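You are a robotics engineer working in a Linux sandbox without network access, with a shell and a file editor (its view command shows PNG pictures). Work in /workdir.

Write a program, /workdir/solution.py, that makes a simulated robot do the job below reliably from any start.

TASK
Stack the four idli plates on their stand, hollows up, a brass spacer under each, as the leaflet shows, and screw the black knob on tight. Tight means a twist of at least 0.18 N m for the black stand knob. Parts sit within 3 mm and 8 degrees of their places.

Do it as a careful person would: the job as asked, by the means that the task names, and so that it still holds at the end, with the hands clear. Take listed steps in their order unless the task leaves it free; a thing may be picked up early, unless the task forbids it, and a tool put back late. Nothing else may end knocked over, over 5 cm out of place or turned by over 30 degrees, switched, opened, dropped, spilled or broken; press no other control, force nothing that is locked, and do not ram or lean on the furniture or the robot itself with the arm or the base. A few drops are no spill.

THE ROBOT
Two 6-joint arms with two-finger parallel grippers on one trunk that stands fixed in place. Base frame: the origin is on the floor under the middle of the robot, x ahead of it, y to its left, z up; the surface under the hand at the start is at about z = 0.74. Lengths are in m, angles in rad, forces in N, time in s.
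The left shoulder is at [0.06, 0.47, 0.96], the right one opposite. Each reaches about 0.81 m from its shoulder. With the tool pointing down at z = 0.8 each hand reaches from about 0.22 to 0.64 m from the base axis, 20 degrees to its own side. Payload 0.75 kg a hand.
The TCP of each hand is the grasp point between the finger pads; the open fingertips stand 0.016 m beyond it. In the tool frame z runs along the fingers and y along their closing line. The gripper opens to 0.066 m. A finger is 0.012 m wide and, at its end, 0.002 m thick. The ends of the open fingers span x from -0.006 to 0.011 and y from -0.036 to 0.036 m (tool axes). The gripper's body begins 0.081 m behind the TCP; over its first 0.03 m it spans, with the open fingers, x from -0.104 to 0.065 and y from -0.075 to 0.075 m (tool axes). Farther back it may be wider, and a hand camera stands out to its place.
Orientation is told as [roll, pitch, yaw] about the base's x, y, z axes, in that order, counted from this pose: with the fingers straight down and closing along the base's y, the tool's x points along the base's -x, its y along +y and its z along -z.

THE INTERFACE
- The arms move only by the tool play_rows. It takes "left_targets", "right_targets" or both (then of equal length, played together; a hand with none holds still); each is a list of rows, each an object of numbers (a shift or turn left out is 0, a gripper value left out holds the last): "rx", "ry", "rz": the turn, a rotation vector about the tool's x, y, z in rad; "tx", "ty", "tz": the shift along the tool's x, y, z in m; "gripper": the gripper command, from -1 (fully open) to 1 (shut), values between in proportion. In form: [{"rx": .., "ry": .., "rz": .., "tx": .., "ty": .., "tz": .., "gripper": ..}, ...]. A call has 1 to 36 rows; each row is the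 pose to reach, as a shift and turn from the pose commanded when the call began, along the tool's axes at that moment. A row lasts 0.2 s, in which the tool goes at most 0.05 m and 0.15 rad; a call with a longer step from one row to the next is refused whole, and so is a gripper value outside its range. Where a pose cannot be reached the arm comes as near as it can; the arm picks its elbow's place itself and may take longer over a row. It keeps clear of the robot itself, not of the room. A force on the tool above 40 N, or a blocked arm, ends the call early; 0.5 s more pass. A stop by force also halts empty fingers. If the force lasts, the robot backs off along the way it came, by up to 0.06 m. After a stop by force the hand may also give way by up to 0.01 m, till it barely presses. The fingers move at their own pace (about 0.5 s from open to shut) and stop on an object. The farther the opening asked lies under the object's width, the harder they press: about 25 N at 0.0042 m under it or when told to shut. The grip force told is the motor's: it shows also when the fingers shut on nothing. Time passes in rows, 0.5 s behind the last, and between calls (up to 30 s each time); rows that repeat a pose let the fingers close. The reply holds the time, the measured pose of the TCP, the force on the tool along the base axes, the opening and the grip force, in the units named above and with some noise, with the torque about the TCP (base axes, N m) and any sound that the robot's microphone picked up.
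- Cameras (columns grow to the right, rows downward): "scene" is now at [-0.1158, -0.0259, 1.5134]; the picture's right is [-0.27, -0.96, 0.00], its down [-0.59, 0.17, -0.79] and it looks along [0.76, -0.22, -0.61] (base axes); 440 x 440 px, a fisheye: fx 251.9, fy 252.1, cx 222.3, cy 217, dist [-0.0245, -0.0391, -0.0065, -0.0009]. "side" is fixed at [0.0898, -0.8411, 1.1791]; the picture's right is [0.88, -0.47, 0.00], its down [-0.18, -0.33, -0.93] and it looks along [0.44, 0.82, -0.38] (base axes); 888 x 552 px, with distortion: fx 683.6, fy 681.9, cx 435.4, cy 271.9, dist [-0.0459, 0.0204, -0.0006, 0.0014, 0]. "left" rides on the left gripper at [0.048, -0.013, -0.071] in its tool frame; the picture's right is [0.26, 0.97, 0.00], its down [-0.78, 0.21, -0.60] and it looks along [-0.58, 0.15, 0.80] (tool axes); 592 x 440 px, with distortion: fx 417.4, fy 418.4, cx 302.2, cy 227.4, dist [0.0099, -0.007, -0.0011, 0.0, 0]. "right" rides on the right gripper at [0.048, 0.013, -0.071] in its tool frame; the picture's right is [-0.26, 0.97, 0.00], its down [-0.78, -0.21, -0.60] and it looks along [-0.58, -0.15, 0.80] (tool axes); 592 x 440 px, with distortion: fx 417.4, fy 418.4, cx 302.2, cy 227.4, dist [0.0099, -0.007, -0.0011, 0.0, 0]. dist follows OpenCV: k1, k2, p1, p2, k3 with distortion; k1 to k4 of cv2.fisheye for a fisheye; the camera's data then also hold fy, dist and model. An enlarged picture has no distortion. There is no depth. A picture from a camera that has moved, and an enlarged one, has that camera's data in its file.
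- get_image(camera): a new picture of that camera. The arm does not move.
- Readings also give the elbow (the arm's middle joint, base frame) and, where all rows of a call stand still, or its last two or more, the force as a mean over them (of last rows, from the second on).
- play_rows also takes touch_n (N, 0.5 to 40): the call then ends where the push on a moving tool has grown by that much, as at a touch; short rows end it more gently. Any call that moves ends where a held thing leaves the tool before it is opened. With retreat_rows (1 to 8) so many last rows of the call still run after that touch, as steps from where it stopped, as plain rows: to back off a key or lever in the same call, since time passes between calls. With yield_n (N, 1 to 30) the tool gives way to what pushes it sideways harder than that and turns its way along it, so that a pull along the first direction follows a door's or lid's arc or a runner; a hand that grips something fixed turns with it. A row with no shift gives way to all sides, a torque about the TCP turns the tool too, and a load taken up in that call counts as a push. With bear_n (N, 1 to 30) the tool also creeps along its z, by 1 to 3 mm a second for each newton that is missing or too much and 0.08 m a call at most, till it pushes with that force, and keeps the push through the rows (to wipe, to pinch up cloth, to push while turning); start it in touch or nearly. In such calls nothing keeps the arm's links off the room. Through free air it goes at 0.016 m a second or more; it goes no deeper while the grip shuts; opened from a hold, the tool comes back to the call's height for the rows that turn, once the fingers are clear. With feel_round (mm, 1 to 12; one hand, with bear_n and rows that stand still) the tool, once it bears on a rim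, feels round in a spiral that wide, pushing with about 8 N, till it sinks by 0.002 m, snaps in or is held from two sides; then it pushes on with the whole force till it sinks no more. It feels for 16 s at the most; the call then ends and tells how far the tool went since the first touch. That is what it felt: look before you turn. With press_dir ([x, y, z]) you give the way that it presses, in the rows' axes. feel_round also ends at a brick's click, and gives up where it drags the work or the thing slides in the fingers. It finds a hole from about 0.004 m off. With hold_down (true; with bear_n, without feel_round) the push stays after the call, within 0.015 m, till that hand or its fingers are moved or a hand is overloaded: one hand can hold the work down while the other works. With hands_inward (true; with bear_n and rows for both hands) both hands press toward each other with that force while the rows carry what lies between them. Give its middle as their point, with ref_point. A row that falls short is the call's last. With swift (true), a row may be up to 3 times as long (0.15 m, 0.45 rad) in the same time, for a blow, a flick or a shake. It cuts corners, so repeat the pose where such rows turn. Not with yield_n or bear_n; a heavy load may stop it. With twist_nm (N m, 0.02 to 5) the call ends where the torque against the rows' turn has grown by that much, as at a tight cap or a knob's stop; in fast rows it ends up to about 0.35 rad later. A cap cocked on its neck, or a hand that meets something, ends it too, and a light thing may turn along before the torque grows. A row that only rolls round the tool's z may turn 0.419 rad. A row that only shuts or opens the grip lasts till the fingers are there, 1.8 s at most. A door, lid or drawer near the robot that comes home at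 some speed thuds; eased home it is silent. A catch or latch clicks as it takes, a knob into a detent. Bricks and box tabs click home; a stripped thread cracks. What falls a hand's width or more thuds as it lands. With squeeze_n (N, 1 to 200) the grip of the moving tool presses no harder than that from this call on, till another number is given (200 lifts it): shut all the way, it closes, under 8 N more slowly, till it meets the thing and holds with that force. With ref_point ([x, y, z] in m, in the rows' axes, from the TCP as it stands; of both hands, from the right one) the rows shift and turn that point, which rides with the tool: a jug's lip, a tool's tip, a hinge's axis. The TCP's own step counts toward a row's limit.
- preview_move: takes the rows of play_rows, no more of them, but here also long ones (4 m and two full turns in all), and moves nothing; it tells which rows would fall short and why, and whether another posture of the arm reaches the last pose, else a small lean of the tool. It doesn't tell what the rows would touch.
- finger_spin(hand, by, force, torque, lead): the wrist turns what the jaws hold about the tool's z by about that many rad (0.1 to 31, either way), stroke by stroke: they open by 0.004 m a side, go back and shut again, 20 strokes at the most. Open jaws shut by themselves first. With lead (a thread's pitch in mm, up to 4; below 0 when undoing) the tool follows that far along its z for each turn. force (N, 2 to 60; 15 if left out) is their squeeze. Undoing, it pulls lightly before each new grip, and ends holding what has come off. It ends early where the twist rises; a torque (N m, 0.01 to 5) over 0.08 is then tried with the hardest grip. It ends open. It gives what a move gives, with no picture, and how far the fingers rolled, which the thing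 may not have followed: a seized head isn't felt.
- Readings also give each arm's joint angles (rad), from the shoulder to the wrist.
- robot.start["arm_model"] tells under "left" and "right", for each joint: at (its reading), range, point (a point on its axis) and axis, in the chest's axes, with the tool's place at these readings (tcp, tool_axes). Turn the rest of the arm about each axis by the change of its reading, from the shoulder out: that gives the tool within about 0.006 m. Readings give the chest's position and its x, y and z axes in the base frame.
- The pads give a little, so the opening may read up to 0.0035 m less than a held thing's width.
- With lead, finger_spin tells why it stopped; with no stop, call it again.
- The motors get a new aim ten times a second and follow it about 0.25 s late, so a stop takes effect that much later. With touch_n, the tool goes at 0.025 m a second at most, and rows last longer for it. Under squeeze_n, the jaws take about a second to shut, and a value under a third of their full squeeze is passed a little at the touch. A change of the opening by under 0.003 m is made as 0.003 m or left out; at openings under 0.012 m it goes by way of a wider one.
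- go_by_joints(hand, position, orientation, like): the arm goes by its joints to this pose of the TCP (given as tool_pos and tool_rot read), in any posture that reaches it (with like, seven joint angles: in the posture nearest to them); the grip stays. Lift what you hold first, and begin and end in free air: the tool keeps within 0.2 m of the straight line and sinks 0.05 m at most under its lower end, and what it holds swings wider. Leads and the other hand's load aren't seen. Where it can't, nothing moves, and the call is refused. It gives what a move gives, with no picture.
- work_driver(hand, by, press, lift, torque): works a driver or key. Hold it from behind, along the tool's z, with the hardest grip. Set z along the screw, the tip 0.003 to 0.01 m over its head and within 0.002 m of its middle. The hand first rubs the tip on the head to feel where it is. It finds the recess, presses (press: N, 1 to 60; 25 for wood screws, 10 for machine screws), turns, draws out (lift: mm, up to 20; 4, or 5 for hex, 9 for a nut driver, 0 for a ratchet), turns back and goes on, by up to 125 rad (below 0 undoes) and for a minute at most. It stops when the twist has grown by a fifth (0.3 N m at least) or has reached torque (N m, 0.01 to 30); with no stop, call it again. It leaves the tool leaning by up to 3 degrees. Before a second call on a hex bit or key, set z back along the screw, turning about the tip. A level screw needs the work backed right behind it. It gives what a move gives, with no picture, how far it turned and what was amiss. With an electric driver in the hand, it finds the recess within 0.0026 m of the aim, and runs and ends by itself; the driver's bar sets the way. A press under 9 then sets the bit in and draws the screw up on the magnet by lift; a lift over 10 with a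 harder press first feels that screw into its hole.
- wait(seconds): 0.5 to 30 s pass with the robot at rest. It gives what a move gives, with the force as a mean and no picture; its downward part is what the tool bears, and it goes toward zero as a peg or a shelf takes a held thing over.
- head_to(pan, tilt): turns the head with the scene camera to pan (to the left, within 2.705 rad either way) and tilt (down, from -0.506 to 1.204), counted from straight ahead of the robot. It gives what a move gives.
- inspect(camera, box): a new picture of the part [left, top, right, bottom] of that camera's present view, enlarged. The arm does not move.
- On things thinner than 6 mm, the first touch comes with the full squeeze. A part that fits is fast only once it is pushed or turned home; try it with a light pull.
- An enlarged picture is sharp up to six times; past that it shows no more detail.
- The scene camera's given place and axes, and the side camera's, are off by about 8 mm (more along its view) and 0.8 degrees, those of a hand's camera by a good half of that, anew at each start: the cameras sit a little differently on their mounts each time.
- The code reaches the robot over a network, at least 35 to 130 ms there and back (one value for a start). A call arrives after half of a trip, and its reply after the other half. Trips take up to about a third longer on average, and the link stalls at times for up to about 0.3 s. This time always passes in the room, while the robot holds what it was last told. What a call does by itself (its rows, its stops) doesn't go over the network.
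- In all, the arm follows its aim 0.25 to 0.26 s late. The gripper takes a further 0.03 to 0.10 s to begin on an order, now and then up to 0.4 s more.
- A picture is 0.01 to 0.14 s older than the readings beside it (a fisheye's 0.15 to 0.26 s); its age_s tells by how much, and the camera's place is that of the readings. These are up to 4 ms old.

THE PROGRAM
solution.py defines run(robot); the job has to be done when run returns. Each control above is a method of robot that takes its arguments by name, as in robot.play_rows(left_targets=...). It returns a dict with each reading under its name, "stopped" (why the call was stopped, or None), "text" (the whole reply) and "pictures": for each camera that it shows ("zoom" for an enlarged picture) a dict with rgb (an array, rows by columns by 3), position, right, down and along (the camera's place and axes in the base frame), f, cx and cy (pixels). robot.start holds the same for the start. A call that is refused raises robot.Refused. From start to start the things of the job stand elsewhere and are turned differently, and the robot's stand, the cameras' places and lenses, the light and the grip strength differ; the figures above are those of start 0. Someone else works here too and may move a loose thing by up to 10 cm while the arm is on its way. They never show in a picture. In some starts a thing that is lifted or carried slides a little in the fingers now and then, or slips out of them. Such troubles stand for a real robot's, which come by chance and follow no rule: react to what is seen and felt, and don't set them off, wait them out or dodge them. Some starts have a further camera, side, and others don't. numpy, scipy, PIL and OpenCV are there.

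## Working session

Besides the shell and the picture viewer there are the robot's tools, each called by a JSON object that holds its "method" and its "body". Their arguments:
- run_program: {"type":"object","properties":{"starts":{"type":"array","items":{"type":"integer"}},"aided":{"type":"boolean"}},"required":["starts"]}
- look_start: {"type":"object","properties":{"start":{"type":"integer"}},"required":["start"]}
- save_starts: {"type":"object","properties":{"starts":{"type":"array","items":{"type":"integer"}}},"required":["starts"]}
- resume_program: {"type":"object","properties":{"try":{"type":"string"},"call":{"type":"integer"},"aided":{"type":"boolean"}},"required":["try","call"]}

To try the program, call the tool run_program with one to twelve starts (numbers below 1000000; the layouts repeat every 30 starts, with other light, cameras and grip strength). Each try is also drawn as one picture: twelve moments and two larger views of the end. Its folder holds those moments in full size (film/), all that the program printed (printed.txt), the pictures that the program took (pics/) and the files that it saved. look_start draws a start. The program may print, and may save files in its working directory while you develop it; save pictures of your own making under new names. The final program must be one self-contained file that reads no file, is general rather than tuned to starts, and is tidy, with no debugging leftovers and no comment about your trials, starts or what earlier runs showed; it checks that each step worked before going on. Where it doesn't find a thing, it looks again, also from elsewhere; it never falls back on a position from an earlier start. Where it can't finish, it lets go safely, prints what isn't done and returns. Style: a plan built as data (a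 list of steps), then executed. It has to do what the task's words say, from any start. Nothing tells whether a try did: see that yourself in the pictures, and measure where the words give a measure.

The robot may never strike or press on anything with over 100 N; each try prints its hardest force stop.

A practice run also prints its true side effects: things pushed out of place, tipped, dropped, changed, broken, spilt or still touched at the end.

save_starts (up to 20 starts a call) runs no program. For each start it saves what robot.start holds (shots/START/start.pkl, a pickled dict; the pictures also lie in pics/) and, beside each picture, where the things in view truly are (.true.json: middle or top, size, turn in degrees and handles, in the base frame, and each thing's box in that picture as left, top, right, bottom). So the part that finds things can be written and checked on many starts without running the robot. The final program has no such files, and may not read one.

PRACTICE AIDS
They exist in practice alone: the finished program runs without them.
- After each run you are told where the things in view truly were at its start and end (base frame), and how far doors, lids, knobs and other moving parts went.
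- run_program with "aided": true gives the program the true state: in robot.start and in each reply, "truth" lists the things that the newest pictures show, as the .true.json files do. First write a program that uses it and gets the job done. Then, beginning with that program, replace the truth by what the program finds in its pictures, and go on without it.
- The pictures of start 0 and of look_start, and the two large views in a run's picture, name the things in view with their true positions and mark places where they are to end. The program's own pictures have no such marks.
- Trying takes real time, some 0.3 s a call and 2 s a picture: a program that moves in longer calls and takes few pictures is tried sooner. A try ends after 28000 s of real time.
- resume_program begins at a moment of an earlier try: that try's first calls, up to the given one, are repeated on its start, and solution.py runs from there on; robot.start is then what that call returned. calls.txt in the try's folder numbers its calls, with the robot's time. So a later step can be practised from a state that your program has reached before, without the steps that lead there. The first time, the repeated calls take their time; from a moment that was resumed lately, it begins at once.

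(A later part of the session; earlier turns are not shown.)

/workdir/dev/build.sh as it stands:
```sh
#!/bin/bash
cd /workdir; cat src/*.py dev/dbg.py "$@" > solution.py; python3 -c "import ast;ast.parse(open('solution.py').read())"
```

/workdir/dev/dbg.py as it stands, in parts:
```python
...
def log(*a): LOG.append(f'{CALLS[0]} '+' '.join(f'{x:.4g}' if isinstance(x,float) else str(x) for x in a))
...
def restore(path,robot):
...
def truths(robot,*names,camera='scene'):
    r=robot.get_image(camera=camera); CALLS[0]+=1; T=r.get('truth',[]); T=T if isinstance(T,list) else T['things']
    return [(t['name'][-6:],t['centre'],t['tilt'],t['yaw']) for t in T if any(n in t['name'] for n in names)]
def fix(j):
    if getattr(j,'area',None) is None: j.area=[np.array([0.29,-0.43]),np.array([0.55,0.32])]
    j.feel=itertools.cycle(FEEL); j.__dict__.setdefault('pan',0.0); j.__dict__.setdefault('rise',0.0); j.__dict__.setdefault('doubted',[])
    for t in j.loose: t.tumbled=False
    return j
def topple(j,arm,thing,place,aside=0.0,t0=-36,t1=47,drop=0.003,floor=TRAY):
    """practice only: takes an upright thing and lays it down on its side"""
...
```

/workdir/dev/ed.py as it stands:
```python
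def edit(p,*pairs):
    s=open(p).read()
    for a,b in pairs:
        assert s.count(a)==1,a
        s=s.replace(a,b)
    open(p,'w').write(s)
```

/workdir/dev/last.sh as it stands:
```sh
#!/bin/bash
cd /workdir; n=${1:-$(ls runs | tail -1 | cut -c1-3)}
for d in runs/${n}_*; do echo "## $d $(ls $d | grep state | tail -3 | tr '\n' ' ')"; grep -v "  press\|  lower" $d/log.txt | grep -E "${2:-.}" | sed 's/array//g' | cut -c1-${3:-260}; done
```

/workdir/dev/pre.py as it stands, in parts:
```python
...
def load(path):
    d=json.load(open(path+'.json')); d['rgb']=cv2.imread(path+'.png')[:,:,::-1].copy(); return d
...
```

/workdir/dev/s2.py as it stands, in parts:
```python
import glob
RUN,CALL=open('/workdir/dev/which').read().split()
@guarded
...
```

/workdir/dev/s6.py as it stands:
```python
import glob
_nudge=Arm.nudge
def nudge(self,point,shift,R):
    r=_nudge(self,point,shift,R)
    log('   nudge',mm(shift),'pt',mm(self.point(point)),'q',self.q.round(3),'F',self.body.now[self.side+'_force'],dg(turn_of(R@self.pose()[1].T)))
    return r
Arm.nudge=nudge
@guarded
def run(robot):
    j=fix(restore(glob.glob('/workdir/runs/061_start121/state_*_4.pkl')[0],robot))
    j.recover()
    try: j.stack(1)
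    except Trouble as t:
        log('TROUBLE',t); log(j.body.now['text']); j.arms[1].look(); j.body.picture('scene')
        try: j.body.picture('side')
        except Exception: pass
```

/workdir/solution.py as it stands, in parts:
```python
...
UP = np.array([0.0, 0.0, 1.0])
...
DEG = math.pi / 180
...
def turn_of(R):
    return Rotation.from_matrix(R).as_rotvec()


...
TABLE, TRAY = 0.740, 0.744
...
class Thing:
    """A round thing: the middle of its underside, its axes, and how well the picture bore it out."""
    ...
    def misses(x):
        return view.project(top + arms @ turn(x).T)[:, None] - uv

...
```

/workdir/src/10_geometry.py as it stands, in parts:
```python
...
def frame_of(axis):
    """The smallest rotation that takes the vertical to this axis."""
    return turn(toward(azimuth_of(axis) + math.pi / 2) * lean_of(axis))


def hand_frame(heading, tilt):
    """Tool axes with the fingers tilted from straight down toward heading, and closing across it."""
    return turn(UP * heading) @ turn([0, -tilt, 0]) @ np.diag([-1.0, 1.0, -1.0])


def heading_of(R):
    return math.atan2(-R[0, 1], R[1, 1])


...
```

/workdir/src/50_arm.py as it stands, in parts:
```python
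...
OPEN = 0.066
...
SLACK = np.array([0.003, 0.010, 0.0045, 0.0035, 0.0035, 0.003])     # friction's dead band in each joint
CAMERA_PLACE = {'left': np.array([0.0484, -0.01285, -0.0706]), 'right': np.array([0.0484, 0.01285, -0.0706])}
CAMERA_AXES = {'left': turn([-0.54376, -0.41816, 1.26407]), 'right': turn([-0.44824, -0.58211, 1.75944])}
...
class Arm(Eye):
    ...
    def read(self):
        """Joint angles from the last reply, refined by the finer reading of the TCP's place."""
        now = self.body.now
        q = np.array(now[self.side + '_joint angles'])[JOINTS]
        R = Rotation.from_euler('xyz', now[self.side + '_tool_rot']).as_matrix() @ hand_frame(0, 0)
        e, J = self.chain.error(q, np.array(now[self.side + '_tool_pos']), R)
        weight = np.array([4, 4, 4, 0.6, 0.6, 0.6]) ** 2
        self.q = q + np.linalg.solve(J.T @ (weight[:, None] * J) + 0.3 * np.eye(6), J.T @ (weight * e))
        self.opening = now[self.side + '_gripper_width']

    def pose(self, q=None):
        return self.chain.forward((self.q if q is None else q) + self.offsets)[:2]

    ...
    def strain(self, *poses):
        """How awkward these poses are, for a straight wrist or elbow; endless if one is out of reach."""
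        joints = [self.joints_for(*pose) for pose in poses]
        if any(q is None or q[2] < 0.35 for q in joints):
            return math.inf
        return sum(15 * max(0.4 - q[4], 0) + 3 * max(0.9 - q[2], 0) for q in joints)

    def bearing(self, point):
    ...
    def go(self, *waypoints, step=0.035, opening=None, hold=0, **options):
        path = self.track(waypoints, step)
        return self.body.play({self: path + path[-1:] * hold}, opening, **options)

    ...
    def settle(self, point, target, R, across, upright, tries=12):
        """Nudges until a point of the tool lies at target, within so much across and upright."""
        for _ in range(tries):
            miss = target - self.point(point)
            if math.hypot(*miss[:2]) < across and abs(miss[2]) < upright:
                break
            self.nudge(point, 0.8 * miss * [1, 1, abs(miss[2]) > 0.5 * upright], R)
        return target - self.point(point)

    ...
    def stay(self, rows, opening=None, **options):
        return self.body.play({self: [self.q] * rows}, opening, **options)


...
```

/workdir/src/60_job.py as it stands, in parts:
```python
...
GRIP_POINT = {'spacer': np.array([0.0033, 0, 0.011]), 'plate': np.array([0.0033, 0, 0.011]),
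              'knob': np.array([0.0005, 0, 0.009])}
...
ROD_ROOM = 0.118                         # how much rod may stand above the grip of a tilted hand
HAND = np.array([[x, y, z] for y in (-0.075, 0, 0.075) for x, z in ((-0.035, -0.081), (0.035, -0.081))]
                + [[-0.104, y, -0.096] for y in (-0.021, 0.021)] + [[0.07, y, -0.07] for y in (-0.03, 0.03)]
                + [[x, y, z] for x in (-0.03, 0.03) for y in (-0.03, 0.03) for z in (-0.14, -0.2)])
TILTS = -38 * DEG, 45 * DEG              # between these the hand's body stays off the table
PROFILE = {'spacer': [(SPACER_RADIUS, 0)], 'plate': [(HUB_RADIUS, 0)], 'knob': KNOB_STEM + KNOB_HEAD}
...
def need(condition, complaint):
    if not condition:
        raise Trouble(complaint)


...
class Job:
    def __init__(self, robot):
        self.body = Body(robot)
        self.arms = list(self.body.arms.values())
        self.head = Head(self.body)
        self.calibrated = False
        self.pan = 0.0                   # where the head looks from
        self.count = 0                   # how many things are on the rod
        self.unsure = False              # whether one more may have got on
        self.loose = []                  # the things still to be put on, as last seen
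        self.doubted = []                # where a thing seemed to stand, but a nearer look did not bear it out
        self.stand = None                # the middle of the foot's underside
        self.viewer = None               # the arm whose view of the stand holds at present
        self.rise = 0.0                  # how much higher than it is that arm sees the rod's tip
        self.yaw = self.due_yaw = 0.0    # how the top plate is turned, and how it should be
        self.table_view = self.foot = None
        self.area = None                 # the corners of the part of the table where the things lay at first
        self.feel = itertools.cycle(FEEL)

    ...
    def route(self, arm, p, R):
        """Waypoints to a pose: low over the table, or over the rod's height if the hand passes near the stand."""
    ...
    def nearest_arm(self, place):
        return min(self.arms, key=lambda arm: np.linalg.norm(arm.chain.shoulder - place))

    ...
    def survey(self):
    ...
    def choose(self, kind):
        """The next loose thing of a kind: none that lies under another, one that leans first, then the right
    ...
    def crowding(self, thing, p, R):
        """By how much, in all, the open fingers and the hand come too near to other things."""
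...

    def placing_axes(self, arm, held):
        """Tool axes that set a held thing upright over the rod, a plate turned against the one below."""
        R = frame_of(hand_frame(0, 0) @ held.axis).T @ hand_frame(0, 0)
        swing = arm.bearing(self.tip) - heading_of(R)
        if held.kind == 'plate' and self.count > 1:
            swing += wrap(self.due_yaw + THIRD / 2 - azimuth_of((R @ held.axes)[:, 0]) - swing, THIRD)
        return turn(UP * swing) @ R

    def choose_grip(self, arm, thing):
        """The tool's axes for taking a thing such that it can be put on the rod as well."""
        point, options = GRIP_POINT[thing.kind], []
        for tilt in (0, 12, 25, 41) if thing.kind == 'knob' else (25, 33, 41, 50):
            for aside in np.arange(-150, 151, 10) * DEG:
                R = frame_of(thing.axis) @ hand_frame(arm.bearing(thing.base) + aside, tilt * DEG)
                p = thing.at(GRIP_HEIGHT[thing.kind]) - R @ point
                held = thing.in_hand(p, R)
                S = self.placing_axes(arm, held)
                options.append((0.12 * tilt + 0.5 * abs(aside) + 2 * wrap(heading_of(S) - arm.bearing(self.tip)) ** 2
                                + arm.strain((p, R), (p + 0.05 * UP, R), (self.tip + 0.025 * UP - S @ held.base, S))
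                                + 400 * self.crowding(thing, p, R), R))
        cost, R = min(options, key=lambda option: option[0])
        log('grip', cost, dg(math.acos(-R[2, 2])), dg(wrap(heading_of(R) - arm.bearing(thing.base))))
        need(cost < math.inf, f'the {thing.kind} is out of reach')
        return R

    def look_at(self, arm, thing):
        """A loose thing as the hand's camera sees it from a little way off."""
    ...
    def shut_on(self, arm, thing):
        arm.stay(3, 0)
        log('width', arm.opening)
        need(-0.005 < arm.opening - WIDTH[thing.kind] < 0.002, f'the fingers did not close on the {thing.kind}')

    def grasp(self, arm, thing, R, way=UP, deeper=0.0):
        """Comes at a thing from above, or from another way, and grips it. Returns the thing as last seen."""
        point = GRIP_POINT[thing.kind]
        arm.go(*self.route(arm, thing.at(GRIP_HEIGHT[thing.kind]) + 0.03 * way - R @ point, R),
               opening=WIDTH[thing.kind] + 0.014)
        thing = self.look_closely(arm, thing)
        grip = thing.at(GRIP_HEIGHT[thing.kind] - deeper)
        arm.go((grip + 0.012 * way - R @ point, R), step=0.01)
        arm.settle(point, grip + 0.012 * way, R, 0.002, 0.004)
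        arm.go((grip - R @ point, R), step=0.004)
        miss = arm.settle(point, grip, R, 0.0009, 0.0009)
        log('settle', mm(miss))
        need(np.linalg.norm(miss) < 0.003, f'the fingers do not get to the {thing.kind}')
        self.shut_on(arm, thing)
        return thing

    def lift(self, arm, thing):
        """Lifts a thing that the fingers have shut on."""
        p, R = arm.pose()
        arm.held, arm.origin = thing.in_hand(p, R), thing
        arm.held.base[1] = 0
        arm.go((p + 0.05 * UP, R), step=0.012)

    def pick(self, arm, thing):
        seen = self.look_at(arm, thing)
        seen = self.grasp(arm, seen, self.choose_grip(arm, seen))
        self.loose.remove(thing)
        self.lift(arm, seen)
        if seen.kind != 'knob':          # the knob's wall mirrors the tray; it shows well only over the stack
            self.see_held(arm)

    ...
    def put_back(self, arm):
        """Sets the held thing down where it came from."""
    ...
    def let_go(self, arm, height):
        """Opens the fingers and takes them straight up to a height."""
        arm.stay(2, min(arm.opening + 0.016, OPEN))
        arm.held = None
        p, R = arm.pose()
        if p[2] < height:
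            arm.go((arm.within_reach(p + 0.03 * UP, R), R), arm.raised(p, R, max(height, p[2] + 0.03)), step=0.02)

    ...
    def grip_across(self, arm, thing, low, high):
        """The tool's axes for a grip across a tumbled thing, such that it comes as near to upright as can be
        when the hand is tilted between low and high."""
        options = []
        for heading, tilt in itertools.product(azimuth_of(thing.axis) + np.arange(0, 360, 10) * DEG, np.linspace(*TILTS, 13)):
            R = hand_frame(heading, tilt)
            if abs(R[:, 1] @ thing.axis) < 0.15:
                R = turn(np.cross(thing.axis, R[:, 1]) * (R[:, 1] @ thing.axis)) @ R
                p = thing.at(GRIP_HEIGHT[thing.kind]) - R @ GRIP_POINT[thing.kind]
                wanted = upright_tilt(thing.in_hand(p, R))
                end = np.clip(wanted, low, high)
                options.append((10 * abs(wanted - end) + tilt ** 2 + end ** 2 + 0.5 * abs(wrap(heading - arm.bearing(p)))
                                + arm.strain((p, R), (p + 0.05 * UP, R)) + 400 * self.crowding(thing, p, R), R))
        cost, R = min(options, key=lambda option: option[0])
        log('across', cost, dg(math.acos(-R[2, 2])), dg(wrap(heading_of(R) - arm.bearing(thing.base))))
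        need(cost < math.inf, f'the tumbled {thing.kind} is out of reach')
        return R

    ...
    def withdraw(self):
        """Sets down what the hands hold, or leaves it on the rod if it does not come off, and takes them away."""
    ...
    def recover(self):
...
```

```bash
cd /workdir; python3 - <<'E'
import sys; sys.path.insert(0,'dev')
from ed import edit
HAND='''HAND = np.array([[x, y, z] for y in (-0.075, 0, 0.075) for x, z in ((-0.035, -0.081), (0.035, -0.081))]
                + [[-0.104, y, -0.096] for y in (-0.021, 0.021)] + [[0.07, y, -0.07] for y in (-0.03, 0.03)]
                + [[x, y, z] for x in (-0.03, 0.03) for y in (-0.03, 0.03) for z in (-0.14, -0.2)])
'''
edit('src/50_arm.py',
('''CAMERA_PLACE = {''',HAND+'''TRUNK_FRONT, TRUNK_TOP = 0.18, 0.85      # the robot lets no point of a hand come both nearer and lower than this
CAMERA_PLACE = {'''),
('''        """How awkward these poses are, for a straight wrist or elbow; endless if one is out of reach."""
''','''        """How awkward these poses are, for a straight wrist or elbow or a hand close to the trunk;
        endless if one is out of reach."""
'''),
('''        return sum(15 * max(0.4 - q[4], 0) + 3 * max(0.9 - q[2], 0) for q in joints)
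''','''        x, _, z = np.vstack([p + HAND @ R.T for p, R, *_ in map(self.chain.forward, joints)]).T
        cramped = max(np.minimum(TRUNK_FRONT - x, TRUNK_TOP - z).max(), 0)
        return 1000 * cramped + sum(15 * max(0.4 - q[4], 0) + 3 * max(0.9 - q[2], 0) for q in joints)
'''))
edit('src/60_job.py',(HAND,''),
('''        self.stand = None                # the middle''','''        self.missed = []                 # the grips that did not work: the thing's place and the tool's axes
        self.stand = None                # the middle'''),
('''    def placing_axes(self, arm, held):
''','''    def misses(self, thing, R):
        """How often a grip much like this one has failed on the thing."""
        return sum(np.linalg.norm(base - thing.base) < 0.008 and np.linalg.norm(turn_of(S @ R.T)) < 25 * DEG
                   for base, S in self.missed)

    def placing_axes(self, arm, held):
'''),
('''                                + 400 * self.crowding(thing, p, R), R))
        cost, R = min(options, key=lambda option: option[0])
        log('grip',''','''                                + 400 * self.crowding(thing, p, R) + 3 * self.misses(thing, R), R))
        cost, R = min(options, key=lambda option: option[0])
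        log('grip','''),
('''                                + arm.strain((p, R), (p + 0.05 * UP, R)) + 400 * self.crowding(thing, p, R), R))
''','''                                + arm.strain((p, R), (p + 0.05 * UP, R))
                                + 400 * self.crowding(thing, p, R) + 3 * self.misses(thing, R), R))
'''),
('''        point = GRIP_POINT[thing.kind]
        arm.go(*self.route(''','''        point = GRIP_POINT[thing.kind]
        self.missed.append((thing.base, R))      # until it has worked
        arm.go(*self.route('''),
('''        self.shut_on(arm, thing)
        return thing
''','''        self.shut_on(arm, thing)
        self.missed.pop()
        return thing
'''))
edit('dev/dbg.py',("j.__dict__.setdefault('pan',0.0);","j.__dict__.setdefault('pan',0.0); j.__dict__.setdefault('missed',[]);"))
E
cat > /tmp/map.py <<'E'
import sys,glob,types; sys.path.insert(0,'/workdir')
from solution import *
st=pickle.load(open(sorted(glob.glob('/workdir/shots/*/start.pkl'))[0],'rb'))
robot=types.SimpleNamespace(start=st)
j=Job(robot); j.stand=np.array([0.35,-0.04,TABLE]); j.count=2
for kind in ('spacer','plate','knob'):
  print(kind)
  for x in ((0.24,0.25,0.26,0.27,0.28,0.3,0.4,0.5,0.6,0.65,0.7,0.75) if kind!='plate' else (0.26,0.28,0.3,0.6,0.65,0.7,0.75)):
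    row=[]
    for y in (-0.6,-0.5,-0.4,-0.3,-0.22,-0.15,0.1,0.2,0.3,0.4,0.5):
        t=Thing(kind,[x,y,TRAY]); arm=j.nearest_arm(t.base); LOG.clear()
        try: j.choose_grip(arm,t); a=LOG[-1].split(); row.append(f'{float(a[2]):4.1f}/{float(a[3]):2.0f}/{float(a[4]):4.0f}')
        except Trouble: row.append('     --     ')
    print(x,' '.join(row))
E
dev/build.sh dev/s6.py; time python3 /tmp/map.py
```

```text
spacer
0.24  3.6/25/ -70  3.9/25/-100  3.8/25/  90  3.5/25/  60  3.4/25/  50  3.4/25/  50  3.3/25/ -40  3.4/25/ -50  3.5/25/ -60  3.8/25/ -90  3.9/25/ 100
0.25  3.5/25/ -60  3.8/25/ -90  3.7/25/  80  3.5/25/  60  3.4/25/  50  3.4/25/  50  3.3/25/ -40  3.4/25/ -50  3.5/25/ -60  3.7/25/ -80  3.8/25/  90
0.26  3.5/25/ -60  3.7/25/ -80  3.6/25/  70  3.4/25/  50  3.4/25/  50  3.4/25/  50  3.3/25/ -40  3.4/25/ -50  3.4/25/ -50  3.6/25/ -70  3.7/25/  80
0.27  3.4/25/ -50  3.6/25/ -70  3.5/25/  60  3.4/25/  50  3.4/25/  50  3.4/25/  50  3.3/25/ -40  3.4/25/ -50  3.4/25/ -50  3.5/25/ -60  3.6/25/  70
0.28  3.4/25/ -50  3.4/25/ -50  3.4/25/ -50  3.4/25/ -50  3.4/25/ -50  3.4/25/ -50  3.3/25/ -40  3.4/25/ -50  3.4/25/ -50  3.4/25/ -50  3.4/25/  50
0.3  3.4/25/ -50  3.4/25/ -50  3.4/25/ -50  3.4/25/ -50  3.4/25/ -50  3.3/25/ -40  3.3/25/ -40  3.4/25/ -50  3.4/25/ -50  3.4/25/ -50  3.4/25/ -50
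0.4  3.4/25/ -50  3.4/25/ -50  3.4/25/ -50  3.4/25/ -50  3.3/25/ -40  3.3/25/  40  3.3/25/ -30  3.3/25/ -40  3.4/25/ -50  3.4/25/ -50  3.4/25/ -50
0.5  3.3/25/ -40  3.3/25/ -40  3.3/25/ -40  3.3/25/ -30  3.3/25/ -30  3.1/25/ -10  3.0/25/   0  3.2/25/ -20  3.3/25/ -30  3.3/25/ -40  3.3/25/ -40
0.6  3.0/25/   0  3.1/25/ -10  3.1/25/ -10  3.0/25/   0  3.0/25/   0  3.0/25/   0  3.0/25/   0  3.0/25/   0  3.0/25/   0  3.1/25/ -10  3.1/25/ -10
0.65  3.0/25/   0  3.0/25/   0  3.0/25/   0  3.0/25/   0  3.0/25/   0  4.0/33/   0  5.0/41/ -10  3.0/25/   0  3.0/25/   0  3.0/25/   0  3.0/25/   0
0.7  3.0/25/   0  3.0/25/   0  3.0/25/   0  3.5/25/   0  4.4/33/   0 12.8/50/ -10      --       5.0/41/ -10  3.5/25/   0  3.0/25/   0  3.0/25/   0
0.75  4.9/41/   0  4.6/33/   0  5.0/41/ -10 13.3/50/ -10      --           --           --           --      11.9/50/ -10  5.0/41/ -10  4.6/33/   0
plate
0.26  3.8/25/ -80  4.0/25/-110  3.8/25/  90  3.6/25/  70  3.5/25/  60  3.5/25/  50  3.5/25/ -50  3.6/25/ -60  3.7/25/ -70  3.9/25/ -90  3.9/25/ 100
0.28  3.8/25/  50  4.0/25/-110  3.8/25/  90  3.5/25/ -50  3.4/25/ -50  3.5/25/ -50  3.5/25/  50  3.4/25/  50  3.5/25/  50  3.9/25/-100  4.0/25/ 100
0.3  3.8/25/ -90  4.0/25/-110  3.8/25/  90  3.5/25/ -50  3.4/25/ -50  3.5/25/ -40  3.5/25/  50  3.4/25/  50  3.6/25/  50  3.9/25/-100  4.0/25/ 110
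0.6  3.1/25/   0  3.0/25/   0  3.1/25/   0  3.2/25/ -10  3.2/25/ -20  3.3/25/ -30  3.6/25/  10  3.2/25/  20  3.1/25/  10  3.0/25/   0  3.0/25/   0
0.65  3.0/25/   0  3.0/25/   0  3.1/25/   0  3.1/25/ -10  3.2/25/ -20  4.2/33/ -20  5.3/41/  10  3.2/25/  10  3.1/25/  10  3.0/25/   0  3.0/25/   0
0.7  3.0/25/   0  3.0/25/   0  3.1/25/   0  3.7/25/   0  4.8/33/ -10  7.8/50/  20      --       5.1/41/  10  3.6/25/   0  3.0/25/   0  3.0/25/   0
0.75  4.9/41/   0  4.6/33/   0  4.9/33/   0  5.5/41/   0      --           --           --           --       5.4/41/   0  4.8/33/   0  4.6/33/   0
knob
0.24  0.3/ 0/ -30  1.1/ 0/ -60  0.7/ 0/  40  0.2/ 0/  20  0.1/ 0/  10  0.1/ 0/  10  2.3/12/ -40  2.4/12/ -50  2.5/12/ -70  2.7/12/ -90  2.8/12/ 100
0.25  0.2/ 0/ -20  0.5/ 0/  10  0.3/ 0/ -20  0.1/ 0/  10  0.0/ 0/   0  0.0/ 0/   0  2.3/12/ -40  2.4/12/ -50  2.5/12/ -60  2.6/12/ -80  2.7/12/  90
0.26  0.0/ 0/   0  0.1/ 0/   0  0.0/ 0/   0  0.0/ 0/   0  0.0/ 0/   0  0.0/ 0/   0  2.2/12/ -30  2.3/12/ -40  2.4/12/ -60  2.6/12/ -80  2.6/12/  80
0.27  0.0/ 0/   0  0.0/ 0/   0  0.0/ 0/   0  0.0/ 0/   0  0.0/ 0/   0  0.0/ 0/   0  2.0/12/ -10  2.3/12/  40  2.4/12/  60  2.5/12/ -70  2.6/12/  80
0.28  0.0/ 0/   0  0.0/ 0/   0  0.0/ 0/   0  0.0/ 0/   0  0.0/ 0/   0  0.2/ 0/ -20  1.9/12/   0  2.2/12/  30  2.4/12/ -60  2.5/12/ -70  2.5/12/ -70
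0.3  0.0/ 0/   0  0.0/ 0/   0  0.0/ 0/   0  0.0/ 0/   0  0.0/ 0/   0  0.3/ 0/  40  1.9/12/   0  2.2/12/ -30  2.4/12/  50  2.5/12/ -70  2.5/12/  70
0.4  0.0/ 0/   0  0.0/ 0/   0  0.0/ 0/   0  0.0/ 0/   0  0.0/ 0/   0  0.8/ 0/  40  1.9/12/   0  1.9/12/   0  1.9/12/   0  2.2/12/ -30  2.3/12/ -40
0.5  0.0/ 0/   0  0.0/ 0/   0  0.0/ 0/   0  0.0/ 0/   0  0.0/ 0/   0  0.0/ 0/   0  1.9/12/   0  1.9/12/   0  1.9/12/   0  1.9/12/   0  1.9/12/   0
0.6  0.0/ 0/   0  0.0/ 0/   0  0.0/ 0/   0  0.1/ 0/   0  1.4/12/   0  2.6/12/   0  3.0/25/   0  1.9/12/   0  1.9/12/   0  1.9/12/   0  1.9/12/   0
0.65  1.4/12/   0  1.4/12/   0  1.4/12/   0  1.7/12/   0  3.0/25/   0  4.0/25/   0  4.9/41/   0  3.0/25/   0  2.2/12/   0  1.9/12/   0  1.9/12/   0
0.7  3.0/25/   0  3.0/25/   0  3.0/25/   0  3.4/25/   0  5.0/41/ -10      --           --       5.0/41/ -10  3.4/25/   0  3.0/25/   0  3.0/25/   0
0.75  4.9/41/   0  5.0/41/ -10  5.0/41/ -10  5.3/41/   0      --           --           --           --       5.3/41/   0  5.0/41/ -10  5.0/41/ -10
real	2m58.032s
user	2m45.052s
sys	0m0.169s
```

{"method": "resume_program", "body": {"try": "060_start121", "call": 94, "aided": true}}

```text
start 121: the program ran to its end; ended at 159 s after 67 calls; force stops 0; side effects: none; picture: runs/064_start121/film.png
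truly, at the start (base frame, m): idli stand foot middle [0.356, 0.02, 0.83], turned 163.0 degrees; brass spacer middle [0.301, 0.22, 0.751], turned -84.0 degrees; idli plate middle [0.327, 0.36, 0.755], turned -84.0 degrees; brass spacer middle [0.295, -0.225, 0.751], turned -90.0 degrees; idli plate middle [0.334, -0.362, 0.755], turned -65.0 degrees; brass spacer middle [0.361, 0.226, 0.751], turned -84.0 degrees; idli plate middle [0.507, 0.306, 0.755], turned -34.0 degrees; brass spacer middle [0.332, -0.22, 0.751], turned 58.0 degrees; idli plate middle [0.508, -0.29, 0.755], turned -15.0 degrees; black stand knob middle [0.489, -0.478, 0.754], turned -61.0 degrees; green drying tray middle [0.416, 0.327, 0.746], turned -84.0 degrees; orange drying tray middle [0.42, -0.32, 0.746], turned -90.0 degrees; idli stand leaflet middle [0.73, -0.02, 0.873], turned -90.0 degrees
truly, at the end (base frame, m): idli stand foot middle [0.334, -0.025, 0.83], turned 164.0 degrees; brass spacer middle [0.301, 0.22, 0.751], turned -84.0 degrees; idli plate middle [0.327, 0.36, 0.755], turned -84.0 degrees; brass spacer middle [0.334, -0.025, 0.763], turned -133.0 degrees; idli plate middle [0.334, -0.362, 0.755], turned -65.0 degrees; brass spacer middle [0.361, 0.226, 0.751], turned -84.0 degrees; idli plate middle [0.507, 0.306, 0.755], turned -34.0 degrees; brass spacer middle [0.332, -0.22, 0.751], turned 58.0 degrees; idli plate middle [0.508, -0.29, 0.755], turned -15.0 degrees; black stand knob middle [0.489, -0.478, 0.754], turned -61.0 degrees; orange drying tray middle [0.42, -0.32, 0.746], turned -90.0 degrees; green drying tray middle [0.416, 0.327, 0.746], turned -84.0 degrees
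```

```bash
cd /workdir; python3 - <<'E'
import re
s=open('runs/063_start121/log.txt').read()
for m in re.finditer(r"\{'name': '([^']*(tray|napkin|table|knob)[^']*)'[^}]*\}",s[:9000]): print(m.group(0)[:200])
E
cat > dev/s8.py <<'E'
import glob
def put(j,kind,xy,floor,heading):
    """practice only: sets a thing on an awkward spot"""
    arm=j.arms[1]; thing=min((t for t in j.loose if t.kind==kind),key=lambda t:np.linalg.norm(t.base[:2]-HOME[kind]))
    seen=j.look_at(arm,thing)
    R=min((hand_frame(h*DEG,0) for h in range(-30,131,10)),key=lambda R:j.crowding(seen,seen.base+0.02*UP,R)+1e-5*abs(heading_of(R)-0.6))
    j.lift(arm,j.grasp(arm,seen,R))
    arm.origin=Thing(kind,np.r_[xy,floor],hand_frame(heading*DEG,0)@arm.held.axes); j.put_back(arm); j.let_go(arm,TRAY+0.09)
HOME={'spacer':np.array([0.40,-0.225]),'knob':np.array([0.47,-0.41])}
CASES=[('spacer',(0.2645,-0.245),TRAY,0),('spacer',(0.30,-0.2075),TRAY,90),('spacer',(0.45,-0.172),TABLE,90),('spacer',(0.2645,-0.208),TRAY,45),
       ('spacer',(0.353,-0.222),TRAY,0),('spacer',(0.41,-0.3),TRAY,20),('spacer',(0.25,-0.16),TABLE,90),('spacer',(0.37,-0.118),TABLE,20)]
@guarded
def run(robot):
    j=fix(restore(glob.glob('/workdir/runs/061_start121/state_*_4.pkl')[0],robot))
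    j.recover(); arm=j.arms[1]; at=np.array([0.266,-0.221])
    for kind,xy,floor,heading in [('spacer',at,None,None)]+CASES:
        if floor:
            try: put(j,kind,xy,floor,heading)
            except Trouble as t: log('TROUBLE put',t); j.recover(); continue
            log('CASE',xy,[t[1:3] for t in truths(robot,kind) if t[1][1]<0]); j.survey()
        for attempt in range(7):
            try:
                if attempt: j.recover()
                near=[t for t in j.loose if t.kind==kind and np.linalg.norm(t.base[:2]-xy)<0.015]
                need(near,'not seen')
                j.pick(arm,min(near,key=lambda t:np.linalg.norm(t.base[:2]-xy))); log('PICKED at attempt',attempt)
                arm.origin=Thing(kind,np.r_[HOME[kind],TRAY],frame_of(arm.pose()[1]@arm.held.axis).T@arm.pose()[1]@arm.held.axes); j.put_back(arm); j.let_go(arm,TRAY+0.09); j.survey(); break
            except Trouble as t: log('TROUBLE',t)
        else: log('FAILED'); j.recover(); HOME[kind],keep=np.array(xy),HOME[kind]; put(j,kind,keep,TRAY,30); HOME[kind]=keep; j.survey()
E
dev/build.sh dev/s8.py
```

```text
{'name': 'black stand knob', 'centre': [0.489, -0.478, 0.754], 'size': [0.032, 0.032, 0.029], 'yaw': -61.0, 'tilt': 0, 'foot_top_z': [0.74, 0.769]}
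{'name': 'green drying tray', 'centre': [0.416, 0.327, 0.746], 'size': [0.28, 0.36, 0.013], 'yaw': -84.0, 'tilt': 0, 'foot_top_z': [0.74, 0.753]}
{'name': 'orange drying tray', 'centre': [0.42, -0.32, 0.746], 'size': [0.28, 0.36, 0.013], 'yaw': -90.0, 'tilt': 0, 'foot_top_z': [0.74, 0.753]}
{'name': 'yellow napkin', 'centre': [0.611, -0.61, 0.746], 'corners': [[0.494, -0.552, 0.745], [0.434, -0.704, 0.742], [0.77, -0.626, 0.749], [0.805, -0.543, 0.749]], 'top_z': 0.767, 'own_corners': [[
{'name': 'black stand knob', 'centre': [0.489, -0.478, 0.754], 'size': [0.032, 0.032, 0.029], 'yaw': -61.0, 'tilt': 0, 'foot_top_z': [0.74, 0.769]}
{'name': 'green drying tray', 'centre': [0.416, 0.327, 0.746], 'size': [0.28, 0.36, 0.013], 'yaw': -84.0, 'tilt': 0, 'foot_top_z': [0.74, 0.753]}
{'name': 'orange drying tray', 'centre': [0.42, -0.32, 0.746], 'size': [0.28, 0.36, 0.013], 'yaw': -90.0, 'tilt': 0, 'foot_top_z': [0.74, 0.753]}
{'name': 'yellow napkin', 'centre': [0.611, -0.61, 0.746], 'corners': [[0.494, -0.552, 0.745], [0.434, -0.704, 0.742], [0.77, -0.626, 0.749], [0.805, -0.543, 0.749]], 'top_z': 0.767, 'own_corners': [[
```

```bash
cd /workdir; sed -i 's/(0.45,-0.172)/(0.45,-0.167)/' dev/s8.py; dev/build.sh dev/s8.py
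```

```text
(no output)
```

{"method": "resume_program", "body": {"try": "060_start121", "call": 94, "aided": true}}

```text
start 121: the program ran to its end; ended at 857 s after 866 calls; force stops 1, the hardest at 40 N; side effects: none; picture: runs/065_start121/film.png
truly, at the start (base frame, m): idli stand foot middle [0.356, 0.02, 0.83], turned 163.0 degrees; brass spacer middle [0.301, 0.22, 0.751], turned -84.0 degrees; idli plate middle [0.327, 0.36, 0.755], turned -84.0 degrees; brass spacer middle [0.295, -0.225, 0.751], turned -90.0 degrees; idli plate middle [0.334, -0.362, 0.755], turned -65.0 degrees; brass spacer middle [0.361, 0.226, 0.751], turned -84.0 degrees; idli plate middle [0.507, 0.306, 0.755], turned -34.0 degrees; brass spacer middle [0.332, -0.22, 0.751], turned 58.0 degrees; idli plate middle [0.508, -0.29, 0.755], turned -15.0 degrees; black stand knob middle [0.489, -0.478, 0.754], turned -61.0 degrees; green drying tray middle [0.416, 0.327, 0.746], turned -84.0 degrees; orange drying tray middle [0.42, -0.32, 0.746], turned -90.0 degrees; idli stand leaflet middle [0.73, -0.02, 0.873], turned -90.0 degrees
truly, at the end (base frame, m): idli stand foot middle [0.334, -0.025, 0.83], turned 164.0 degrees; brass spacer middle [0.301, 0.22, 0.751], turned -84.0 degrees; idli plate middle [0.327, 0.36, 0.755], turned -84.0 degrees; brass spacer middle [0.265, -0.218, 0.752], turned -3.0 degrees; idli plate middle [0.332, -0.38, 0.755], turned -64.0 degrees; brass spacer middle [0.361, 0.226, 0.751], turned -84.0 degrees; idli plate middle [0.507, 0.306, 0.755], turned -34.0 degrees; brass spacer middle [0.405, -0.225, 0.751], turned 59.0 degrees; idli plate middle [0.505, -0.305, 0.755], turned -14.0 degrees; black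 stand knob middle [0.488, -0.485, 0.754], turned -64.0 degrees; orange drying tray middle [0.418, -0.337, 0.746], turned -89.0 degrees; green drying tray middle [0.416, 0.327, 0.746], turned -84.0 degrees; yellow napkin middle [0.611, -0.61, 0.746], its own corners [[0.536, -0.608, 0.741], [0.434, -0.704, 0.742], [0.621, -0.548, 0.742], [0.805, -0.543, 0.749]], 54% lying open
```

```bash
cd /workdir; dev/last.sh 065 "TROU|CASE|PICKED|FAILED|Trace|grip|settle|width|STOPPED|look " 170 | head -150
```

```text
## runs/065_start121 
91 look spacer [ 0.8  1.9 -0. ] [-0.01 -0.05] 0.9891
91 grip 3.436 25.05 50
96 settle [0.7 0.  0.2]
97 width 0.0163
99 PICKED at attempt 0
123 look spacer [-0.   0.3  0.4] [-0.03 -0.01] 0.9348
134 settle [ 0.4 -0.6  0.3]
135 width 0.016
143 CASE (0.2645, -0.245) [([0.266, -0.246, 0.751], 0), ([0.332, -0.22, 0.751], 0)]
162 look spacer [ 0.8  1.1 -0.3] [-0.03 -0.03] 0.9783
162 grip 3.436 25.03 50
170 settle [ 0.2 -0.4  0.5]
171 width 0.0163
173 PICKED at attempt 0
198 look spacer [-0.2  0.4 -0.3] [-0.01  0.01] 0.9783
207 settle [-0.7 -0.5 -0. ]
208 width 0.0167
215 CASE (0.3, -0.2075) [([0.302, -0.208, 0.751], 0), ([0.332, -0.22, 0.751], 0)]
234 look spacer [ 0.5  0.9 -0.6] [ 0.   -0.01] 0.9783
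234 grip 3.436 25 -50
240 settle [ 0.1 -0.3  0.9]
241 width 0.0167
243 PICKED at attempt 0
268 look spacer [ 0.5  0.4 -0.2] [-0.04 -0.  ] 0.9565
273 settle [ 0.1 -0.2  0.5]
274 width 0.016
282 CASE (0.45, -0.167) [([0.451, -0.166, 0.747], 0), ([0.332, -0.22, 0.751], 0)]
301 look spacer [ 3.5 -0.3 -4.6] [-0.03  0.03] 0.8913
301 grip 3.262 25.03 -30
309 STOPPED stopped in row 1 (right hand): the force on the tool passed its limit at 40 N (the readings are from after the stop); the commanded pose is now the measured o
309 TROUBLE stopped in row 1 (right hand): the force on the tool passed its limit at 40 N (the readings are from after the stop); the commanded pose is now the measured o
333 look spacer [ 4.1  0.3 -4.6] [-0.04  0.02] 0.9022
333 grip 3.262 24.99 30
349 settle [-1.3 -1.4 -2.9]
349 TROUBLE the fingers do not get to the spacer
373 look spacer [ 3.4 -0.2 -4.7] [-0.01  0.02] 0.9348
373 grip 3.524 25.02 -60
381 settle [0.1 0.3 0.7]
382 width 0.0167
384 PICKED at attempt 2
409 look spacer [ 0.6  0.6 -0.5] [-0.01  0.02] 0.9891
416 settle [0.1 0.1 0.2]
417 width 0.0167
425 CASE (0.2645, -0.208) [([0.263, -0.219, 0.752], 90), ([0.327, -0.239, 0.751], 0)]
444 TROUBLE not seen
467 TROUBLE not seen
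489 TROUBLE not seen
511 TROUBLE not seen
533 TROUBLE not seen
555 TROUBLE not seen
577 TROUBLE not seen
577 FAILED
601 look spacer [ 1.   1.2 -0.3] [-0.03 -0.03] 0.9674
608 settle [0.5 0.2 0.8]
609 width 0.016
637 look spacer [ 0.3  0.7 -0.4] [-0.01 -0.01] 0.9457
648 settle [ 0.2 -0.7  0.9]
649 width 0.016
656 CASE (0.353, -0.222) [([0.263, -0.219, 0.752], 90), ([0.356, -0.222, 0.751], 0)]
677 look spacer [ 0.1  0.5 -0.2] [-0.01 -0.02] 0.9674
677 grip 3.436 25.01 -50
686 settle [-0.8  0.3  0.4]
687 width 0.0163
689 PICKED at attempt 0
715 look spacer [ 0.2  0.6 -0.3] [-0.04 -0.02] 0.9565
722 settle [0.1 0.5 0.8]
723 width 0.0167
731 CASE (0.41, -0.3) [([0.265, -0.218, 0.752], 90), ([0.411, -0.299, 0.751], 0)]
752 look spacer [0.3 0.1 1.1] [-0.11 -0.02] 0.9457
752 grip 8.457 24.89 150
759 settle [ 0.3 -0.1  0.7]
760 width 0.016
762 PICKED at attempt 0
790 look spacer [-0.   0.2 -0.3] [-0.02  0.03] 0.9239
798 settle [0.8 0.1 0.8]
799 width 0.016
807 CASE (0.25, -0.16) [([0.265, -0.218, 0.752], 90), ([0.255, -0.16, 0.747], 0)]
828 look spacer [ 2.8  0.5 -5. ] [ 0.05 -0.01] 0.837
828 grip 3.436 25.02 50
832 settle [-0.4 -0.3 -0.2]
833 width 0.0167
835 PICKED at attempt 0
862 look spacer [0.1 0.4 0.5] [-0.03  0.01] 0.9565
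867 settle [-0.2  0.7  0.4]
868 width 0.0167
877 CASE (0.37, -0.118) [([0.265, -0.218, 0.752], 90), ([0.372, -0.116, 0.747], 0)]
898 look spacer [ 3.1 -0.1 -5. ] [0.03 0.04] 0.8913
898 grip 3.524 24.97 60
905 settle [-0.4 -0.7  0.2]
906 width 0.0167
908 PICKED at attempt 0
```

```bash
cd /workdir; python3 - <<'E'
import re,glob,numpy as np
F=[]
for f in glob.glob('runs/058_*/log.txt')+glob.glob('runs/051_*/log.txt'):
    prev=''
    for l in open(f):
        if '  press' in l and 'hover' in prev: F.append(eval(l[l.rindex('['):]))
        prev=l
F=np.array(F); print(len(F),np.percentile(F[:,2],[0,5,50,95,100]),np.percentile(np.linalg.norm(F,axis=1),[50,95,100]))
E
python3 - <<'E'
import sys; sys.path.insert(0,'/workdir/dev')
from ed import edit
edit('/workdir/src/50_arm.py',
('''        self.opening = now[self.side + '_gripper_width']
''','''        self.opening, self.squeeze = now[self.side + '_gripper_width'], now[self.side + '_gripper_force']
        self.push = now[self.side + '_force'][2]
'''),
('''        """Nudges until a point of the tool lies at target, within so much across and upright."""
''','''        """Nudges until a point of the tool lies at target, within so much across and upright,
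        or the tool bears on something."""
'''),
('''            if math.hypot(*miss[:2]) < across and abs(miss[2]) < upright:
''','''            if math.hypot(*miss[:2]) < across and abs(miss[2]) < upright or miss[2] < 0 and self.push > 14:
'''))
edit('/workdir/src/60_job.py',
('''        """How often a grip much like this one has failed on the thing."""
        return sum(np.linalg.norm(base - thing.base) < 0.008 and np.linalg.norm(turn_of(S @ R.T)) < 25 * DEG
                   for base, S in self.missed)
''','''        """How many grips with about this closing line have failed on the thing."""
        return sum((S[:, 1] @ R[:, 1]) ** 8 for base, S in self.missed if np.linalg.norm(base - thing.base) < 0.008)
'''),
('''        """Opens the fingers and takes them straight up to a height."""
        arm.stay(2, min(arm.opening + 0.016, OPEN))
''','''        """Opens the fingers if they are shut, and takes them straight up to a height."""
        if arm.squeeze > 3:
            arm.stay(2, min(arm.opening + 0.016, OPEN))
'''))
E
grep -n "let_go\|settle(" src/60_job.py
```

```text
191 [-5.6  -4.5  -0.8   2.25  3.5 ] [ 4.65080638 11.78747757 16.22374803]
323:        arm.settle(ROD_POINT, grip, R, 0.001, 0.003)
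427:        arm.settle(point, grip + 0.012 * way, R, 0.002, 0.004)
429:        miss = arm.settle(point, grip, R, 0.0009, 0.0009)
470:        arm.settle(arm.held.base, arm.origin.base + 0.008 * UP, R, 0.002, 0.003, 4)
473:    def let_go(self, arm, height):
488:        arm.settle(mouth, aim + 0.004 * UP, R, 0.0005, 0.0015)
528:            arm.settle(arm.held.base, self.tip + 0.025 * UP, R, 0.005, 0.006, 4)
544:        self.let_go(arm, TIP + 0.04)
583:            self.let_go(arm, TIP + 0.04)
600:        arm.settle(SCREW_POINT, grip, R, 0.0007, 0.002, 6)
644:        self.let_go(arm, TIP + 0.06)
769:        self.let_go(arm, TRAY + 0.09)
786:                self.let_go(arm, TRAY + 0.09)
```

```bash
cd /workdir; sed -i 's/self.push > 14/self.push > 12/' src/50_arm.py; head -3 runs/065_start121/calls.txt; wc -l runs/065_start121/calls.txt; grep -n "head_to" runs/065_start121/calls.txt | sed -n 8,14p; sed -n '445,456p' runs/065_start121/calls.txt
cat > dev/s9.py <<'E'
import glob
def put(j,thing,xy,floor,heading):
    arm=j.arms[1]; seen=j.look_at(arm,thing)
    R=min((hand_frame(h*DEG,0) for h in range(-30,131,10)),key=lambda R:j.crowding(seen,seen.base+0.02*UP,R)+1e-5*abs(heading_of(R)-0.6))
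    j.lift(arm,j.grasp(arm,seen,R))
    arm.origin=Thing(thing.kind,np.r_[xy,floor],hand_frame(heading*DEG,0)@arm.held.axes); j.put_back(arm); j.let_go(arm,TRAY+0.09)
def state(robot): return [t[1:3] for t in truths(robot,'spacer','orange') if t[1][1]<0]
def mend(j,robot):
    for attempt in range(7):
        try:
            j.recover(); j.choose('spacer'); need(sum(t.kind=='spacer' for t in j.loose)==4,'test: not 4'); log('MENDED at',attempt,state(robot)); return True
        except Trouble as t: log('TROUBLE',t)
    log('FAILED',state(robot))
def nearest(j,xy): return min((t for t in j.loose if t.kind=='spacer'),key=lambda t:np.linalg.norm(t.base[:2]-xy))
@guarded
def run(robot):
    j=fix(restore(glob.glob('/workdir/runs/061_start121/state_*_4.pkl')[0],robot)); arm=j.arms[1]
    log('CASE corner',state(robot)); mend(j,robot)
    for xy,aside,floor in (((0.45,-0.204),0.9,TRAY),((0.50,-0.166),-0.3,TABLE),((0.40,-0.204),-0.5,TRAY)):
        try: topple(j,arm,nearest(j,(0.45,-0.2)),np.array(xy),aside,floor=floor)
        except Trouble as t: log('TROUBLE put',t); j.recover(); continue
        log('CASE',xy,state(robot)); mend(j,robot)
    put(j,nearest(j,(0.45,-0.2)),(0.45,-0.167),TABLE,90); log('CASE upright outside',state(robot))
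    for attempt in range(7):
        try:
            j.recover(); j.pick(arm,nearest(j,(0.45,-0.167))); log('PICKED at',attempt); j.withdraw(); break
        except Trouble as t: log('TROUBLE',t)
    log('END',state(robot))
E
dev/build.sh dev/s9.py
```

```text
1 2.7 s play_rows
2 3.9 s head_to
3 4.1 s get_image
960 runs/065_start121/calls.txt
277:277 280.0 s head_to
310:310 314.5 s head_to
340:340 340.1 s head_to
380:380 374.0 s head_to
418:418 413.4 s head_to
453:453 447.8 s head_to
474:474 457.2 s head_to
445 435.9 s play_rows
446 437.1 s play_rows
447 438.0 s play_rows
448 439.7 s play_rows
449 441.8 s play_rows
450 443.2 s play_rows
451 443.4 s get_image
452 446.7 s play_rows
453 447.8 s head_to
454 448.0 s get_image
455 448.1 s get_image
456 448.3 s inspect
```

{"method": "resume_program", "body": {"try": "065_start121", "call": 452, "aided": true}}

```text
start 121: the program ran to its end; ended at 919 s after 394 calls; force stops 1, the hardest at 40 N; side effects: id tray b is still touched; picture: runs/066_start121/film.png
truly, at the start (base frame, m): idli stand foot middle [0.356, 0.02, 0.83], turned 163.0 degrees; brass spacer middle [0.301, 0.22, 0.751], turned -84.0 degrees; idli plate middle [0.327, 0.36, 0.755], turned -84.0 degrees; brass spacer middle [0.295, -0.225, 0.751], turned -90.0 degrees; idli plate middle [0.334, -0.362, 0.755], turned -65.0 degrees; brass spacer middle [0.361, 0.226, 0.751], turned -84.0 degrees; idli plate middle [0.507, 0.306, 0.755], turned -34.0 degrees; brass spacer middle [0.332, -0.22, 0.751], turned 58.0 degrees; idli plate middle [0.508, -0.29, 0.755], turned -15.0 degrees; black stand knob middle [0.489, -0.478, 0.754], turned -61.0 degrees; green drying tray middle [0.416, 0.327, 0.746], turned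 -84.0 degrees; orange drying tray middle [0.42, -0.32, 0.746], turned -90.0 degrees; idli stand leaflet middle [0.73, -0.02, 0.873], turned -90.0 degrees
truly, at the end (base frame, m): idli stand foot middle [0.334, -0.025, 0.83], turned 164.0 degrees; brass spacer middle [0.301, 0.22, 0.751], turned -84.0 degrees; idli plate middle [0.327, 0.36, 0.755], turned -84.0 degrees; brass spacer middle [0.41, -0.186, 0.747], turned -122.0 degrees; idli plate middle [0.332, -0.382, 0.755], turned -66.0 degrees; brass spacer middle [0.361, 0.226, 0.751], turned -84.0 degrees; idli plate middle [0.507, 0.306, 0.755], turned -34.0 degrees; brass spacer middle [0.332, -0.239, 0.751], turned 56.0 degrees; idli plate middle [0.507, -0.311, 0.755], turned -15.0 degrees; black stand knob middle [0.486, -0.497, 0.754], turned -65.0 degrees; orange drying tray middle [0.418, -0.342, 0.746], turned -91.0 degrees; green drying tray middle [0.416, 0.327, 0.746], turned -84.0 degrees; idli stand leaflet middle [0.73, -0.02, 0.873], turned -90.0 degrees

    need(np.linalg.norm(miss) < 0.003, f'the fingers do not get to the {thing.kind}')
    ~~~~^^^^^^^^^^^^^^^^^^^^^^^^^^^^^^^^^^^^^^^^^^^^^^^^^^^^^^^^^^^^^^^^^^^^^^^^^^^^^
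  File "solution.py", line 1155, in need
    raise Trouble(complaint)
<run_path>.Trouble: the fingers do not get to the spacer
```

```bash
cd /workdir; dev/last.sh 066 "TROU|CASE|PICKED|FAILED|MENDED|END|Trace|grip|settle|width|STOPPED|look|across|spot|strays" 190 | head -90
```

```text
## runs/066_start121 
69 CASE corner [([0.263, -0.219, 0.752], 90), ([0.327, -0.239, 0.751], 0), ([0.417, -0.337, 0.746], 0)]
94 strays spacer [(([ 253.9, -219.3,  751.5]), 0.49), (([ 499. , -726.4,  751.5]), 0.59), (([ 442.3, -693.6,  751.5]), 0.46)]
98 looked over [ 510.  -708.6  765.5] 66.99 -55.34 0.2614
102 looked over [ 261.4 -219.1  752.7] 91.09 -92.27 0.6146568
102 across 4.772 31.08 -144.3
108 settle [-0.7 -0.2 -0.2]
109 width 0.016
110 spot [ 390. -250.  740.] 0.042573467 0.1346 2.4 45 14.94
135 MENDED at 0 [([0.391, -0.249, 0.751], 0), ([0.327, -0.239, 0.751], 0), ([0.417, -0.337, 0.746], 0)]
137 look spacer [-0.1  0.3 -0.2] [-0. -0.] 0.9565
148 settle [0.1 0.4 0.2]
149 width 0.0167
159 CASE (0.45, -0.204) [([0.454, -0.213, 0.752], 90), ([0.327, -0.239, 0.751], 0), ([0.417, -0.337, 0.746], 0)]
184 strays spacer [(([ 460.7, -229.9,  751.5]), 0.57), (([ 498. , -726.1,  751.5]), 0.6), (([ 442.3, -693.9,  751.5]), 0.46)]
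188 looked over [ 513.2 -707.4  764. ] 65.26 -51.05 0.2641
192 looked over [ 451.9 -214.4  752.8] 91.38 165.9 0.5349541
192 across 4.692 45 -46.52
199 settle [-0.3 -0.6 -0.4]
200 width 0.0209
200 TROUBLE the fingers did not close on the spacer
227 strays spacer [(([ 458.8, -214.2,  751.5]), 0.62), (([ 502.2, -722.9,  751.5]), 0.62), (([ 438.5, -692.4,  751.5]), 0.46)]
231 looked over [ 488.5 -727.1  751.8] 126.1 85.31 0.2556
235 looked over [ 459.3 -211.9  754.8] 132.5 -90 0.3268012
235 TROUBLE test: not 4
260 strays spacer [(([ 458.8, -214.2,  751.5]), 0.62), (([ 497.2, -708.6,  751.5]), 0.56), (([ 548.4, -686.9,  751.5]), 0.55)]
264 looked over [ 459.1 -208.9  750.8] 48.79 87.12 0.34668818
268 looked over [ 505.5 -690.4  763.5] 130 150 0.4319
268 across 12.67 44.96 -7.88
270 TROUBLE the spacer is not before the fingers
296 strays spacer [(([ 458.6, -214.2,  751.5]), 0.61), (([ 493.7, -693.1,  751.5]), 0.61), (([ 442. , -693.9,  751.5]), 0.46)]
300 looked over [ 457.1 -213.7  753.5] 90.37 170.8 0.4525
300 across 7.05 45 -41.42
313 settle [-0.1  0.2  0.2]
314 width 0.016
315 spot [ 390. -250.  740.] 0.038770154 0.08806 0 -38 6.89
339 MENDED at 3 [([0.397, -0.245, 0.751], 0), ([0.331, -0.24, 0.751], 0), ([0.417, -0.343, 0.746], 0)]
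341 look spacer [1.  0.8 0.1] [-0.04  0.01] 1
349 settle [-0.7  0.   0.9]
350 width 0.0167
357 CASE (0.5, -0.166) [([0.5, -0.161, 0.748], 90), ([0.331, -0.24, 0.751], 0), ([0.417, -0.343, 0.746], 0)]
382 strays spacer [(([ 496.1, -162. ,  751.5]), 0.66), (([ 502. , -708.6,  751.5]), 0.57), (([ 438.8, -692.6,  751.5]), 0.46)]
386 looked over [ 497.8 -162.2  749. ] 89.69 179.6 0.5436801
386 across 2.538 45 -35.05
390 settle [ 0.6  0.5 -0.6]
391 width 0.016
392 spot [ 390. -260.  740.] 0.040019527 0.1514 0 -38 6.61
415 MENDED at 0 [([0.392, -0.26, 0.751], 0), ([0.331, -0.24, 0.751], 0), ([0.417, -0.343, 0.746], 0)]
417 look spacer [ 0.6  0.3 -0.6] [-0.02  0.01] 0.9783
426 settle [ 0.2  0.7 -0.1]
427 width 0.0163
434 CASE (0.4, -0.204) [([0.41, -0.186, 0.747], 0), ([0.331, -0.24, 0.751], 0), ([0.417, -0.343, 0.746], 0)]
455 MENDED at 0 [([0.41, -0.186, 0.747], 0), ([0.331, -0.24, 0.751], 0), ([0.417, -0.343, 0.746], 0)]
457 look spacer [ 3.9 -0.  -4.8] [0.02 0.03] 0.9239
462 settle [-1.2 -0.9 -7.7]
462 Traceback (most recent call last):
    put(j,nearest(j,(0.45,-0.2)),(0.45,-0.167),TABLE,90); log('CASE upright outside',state(robot))
```

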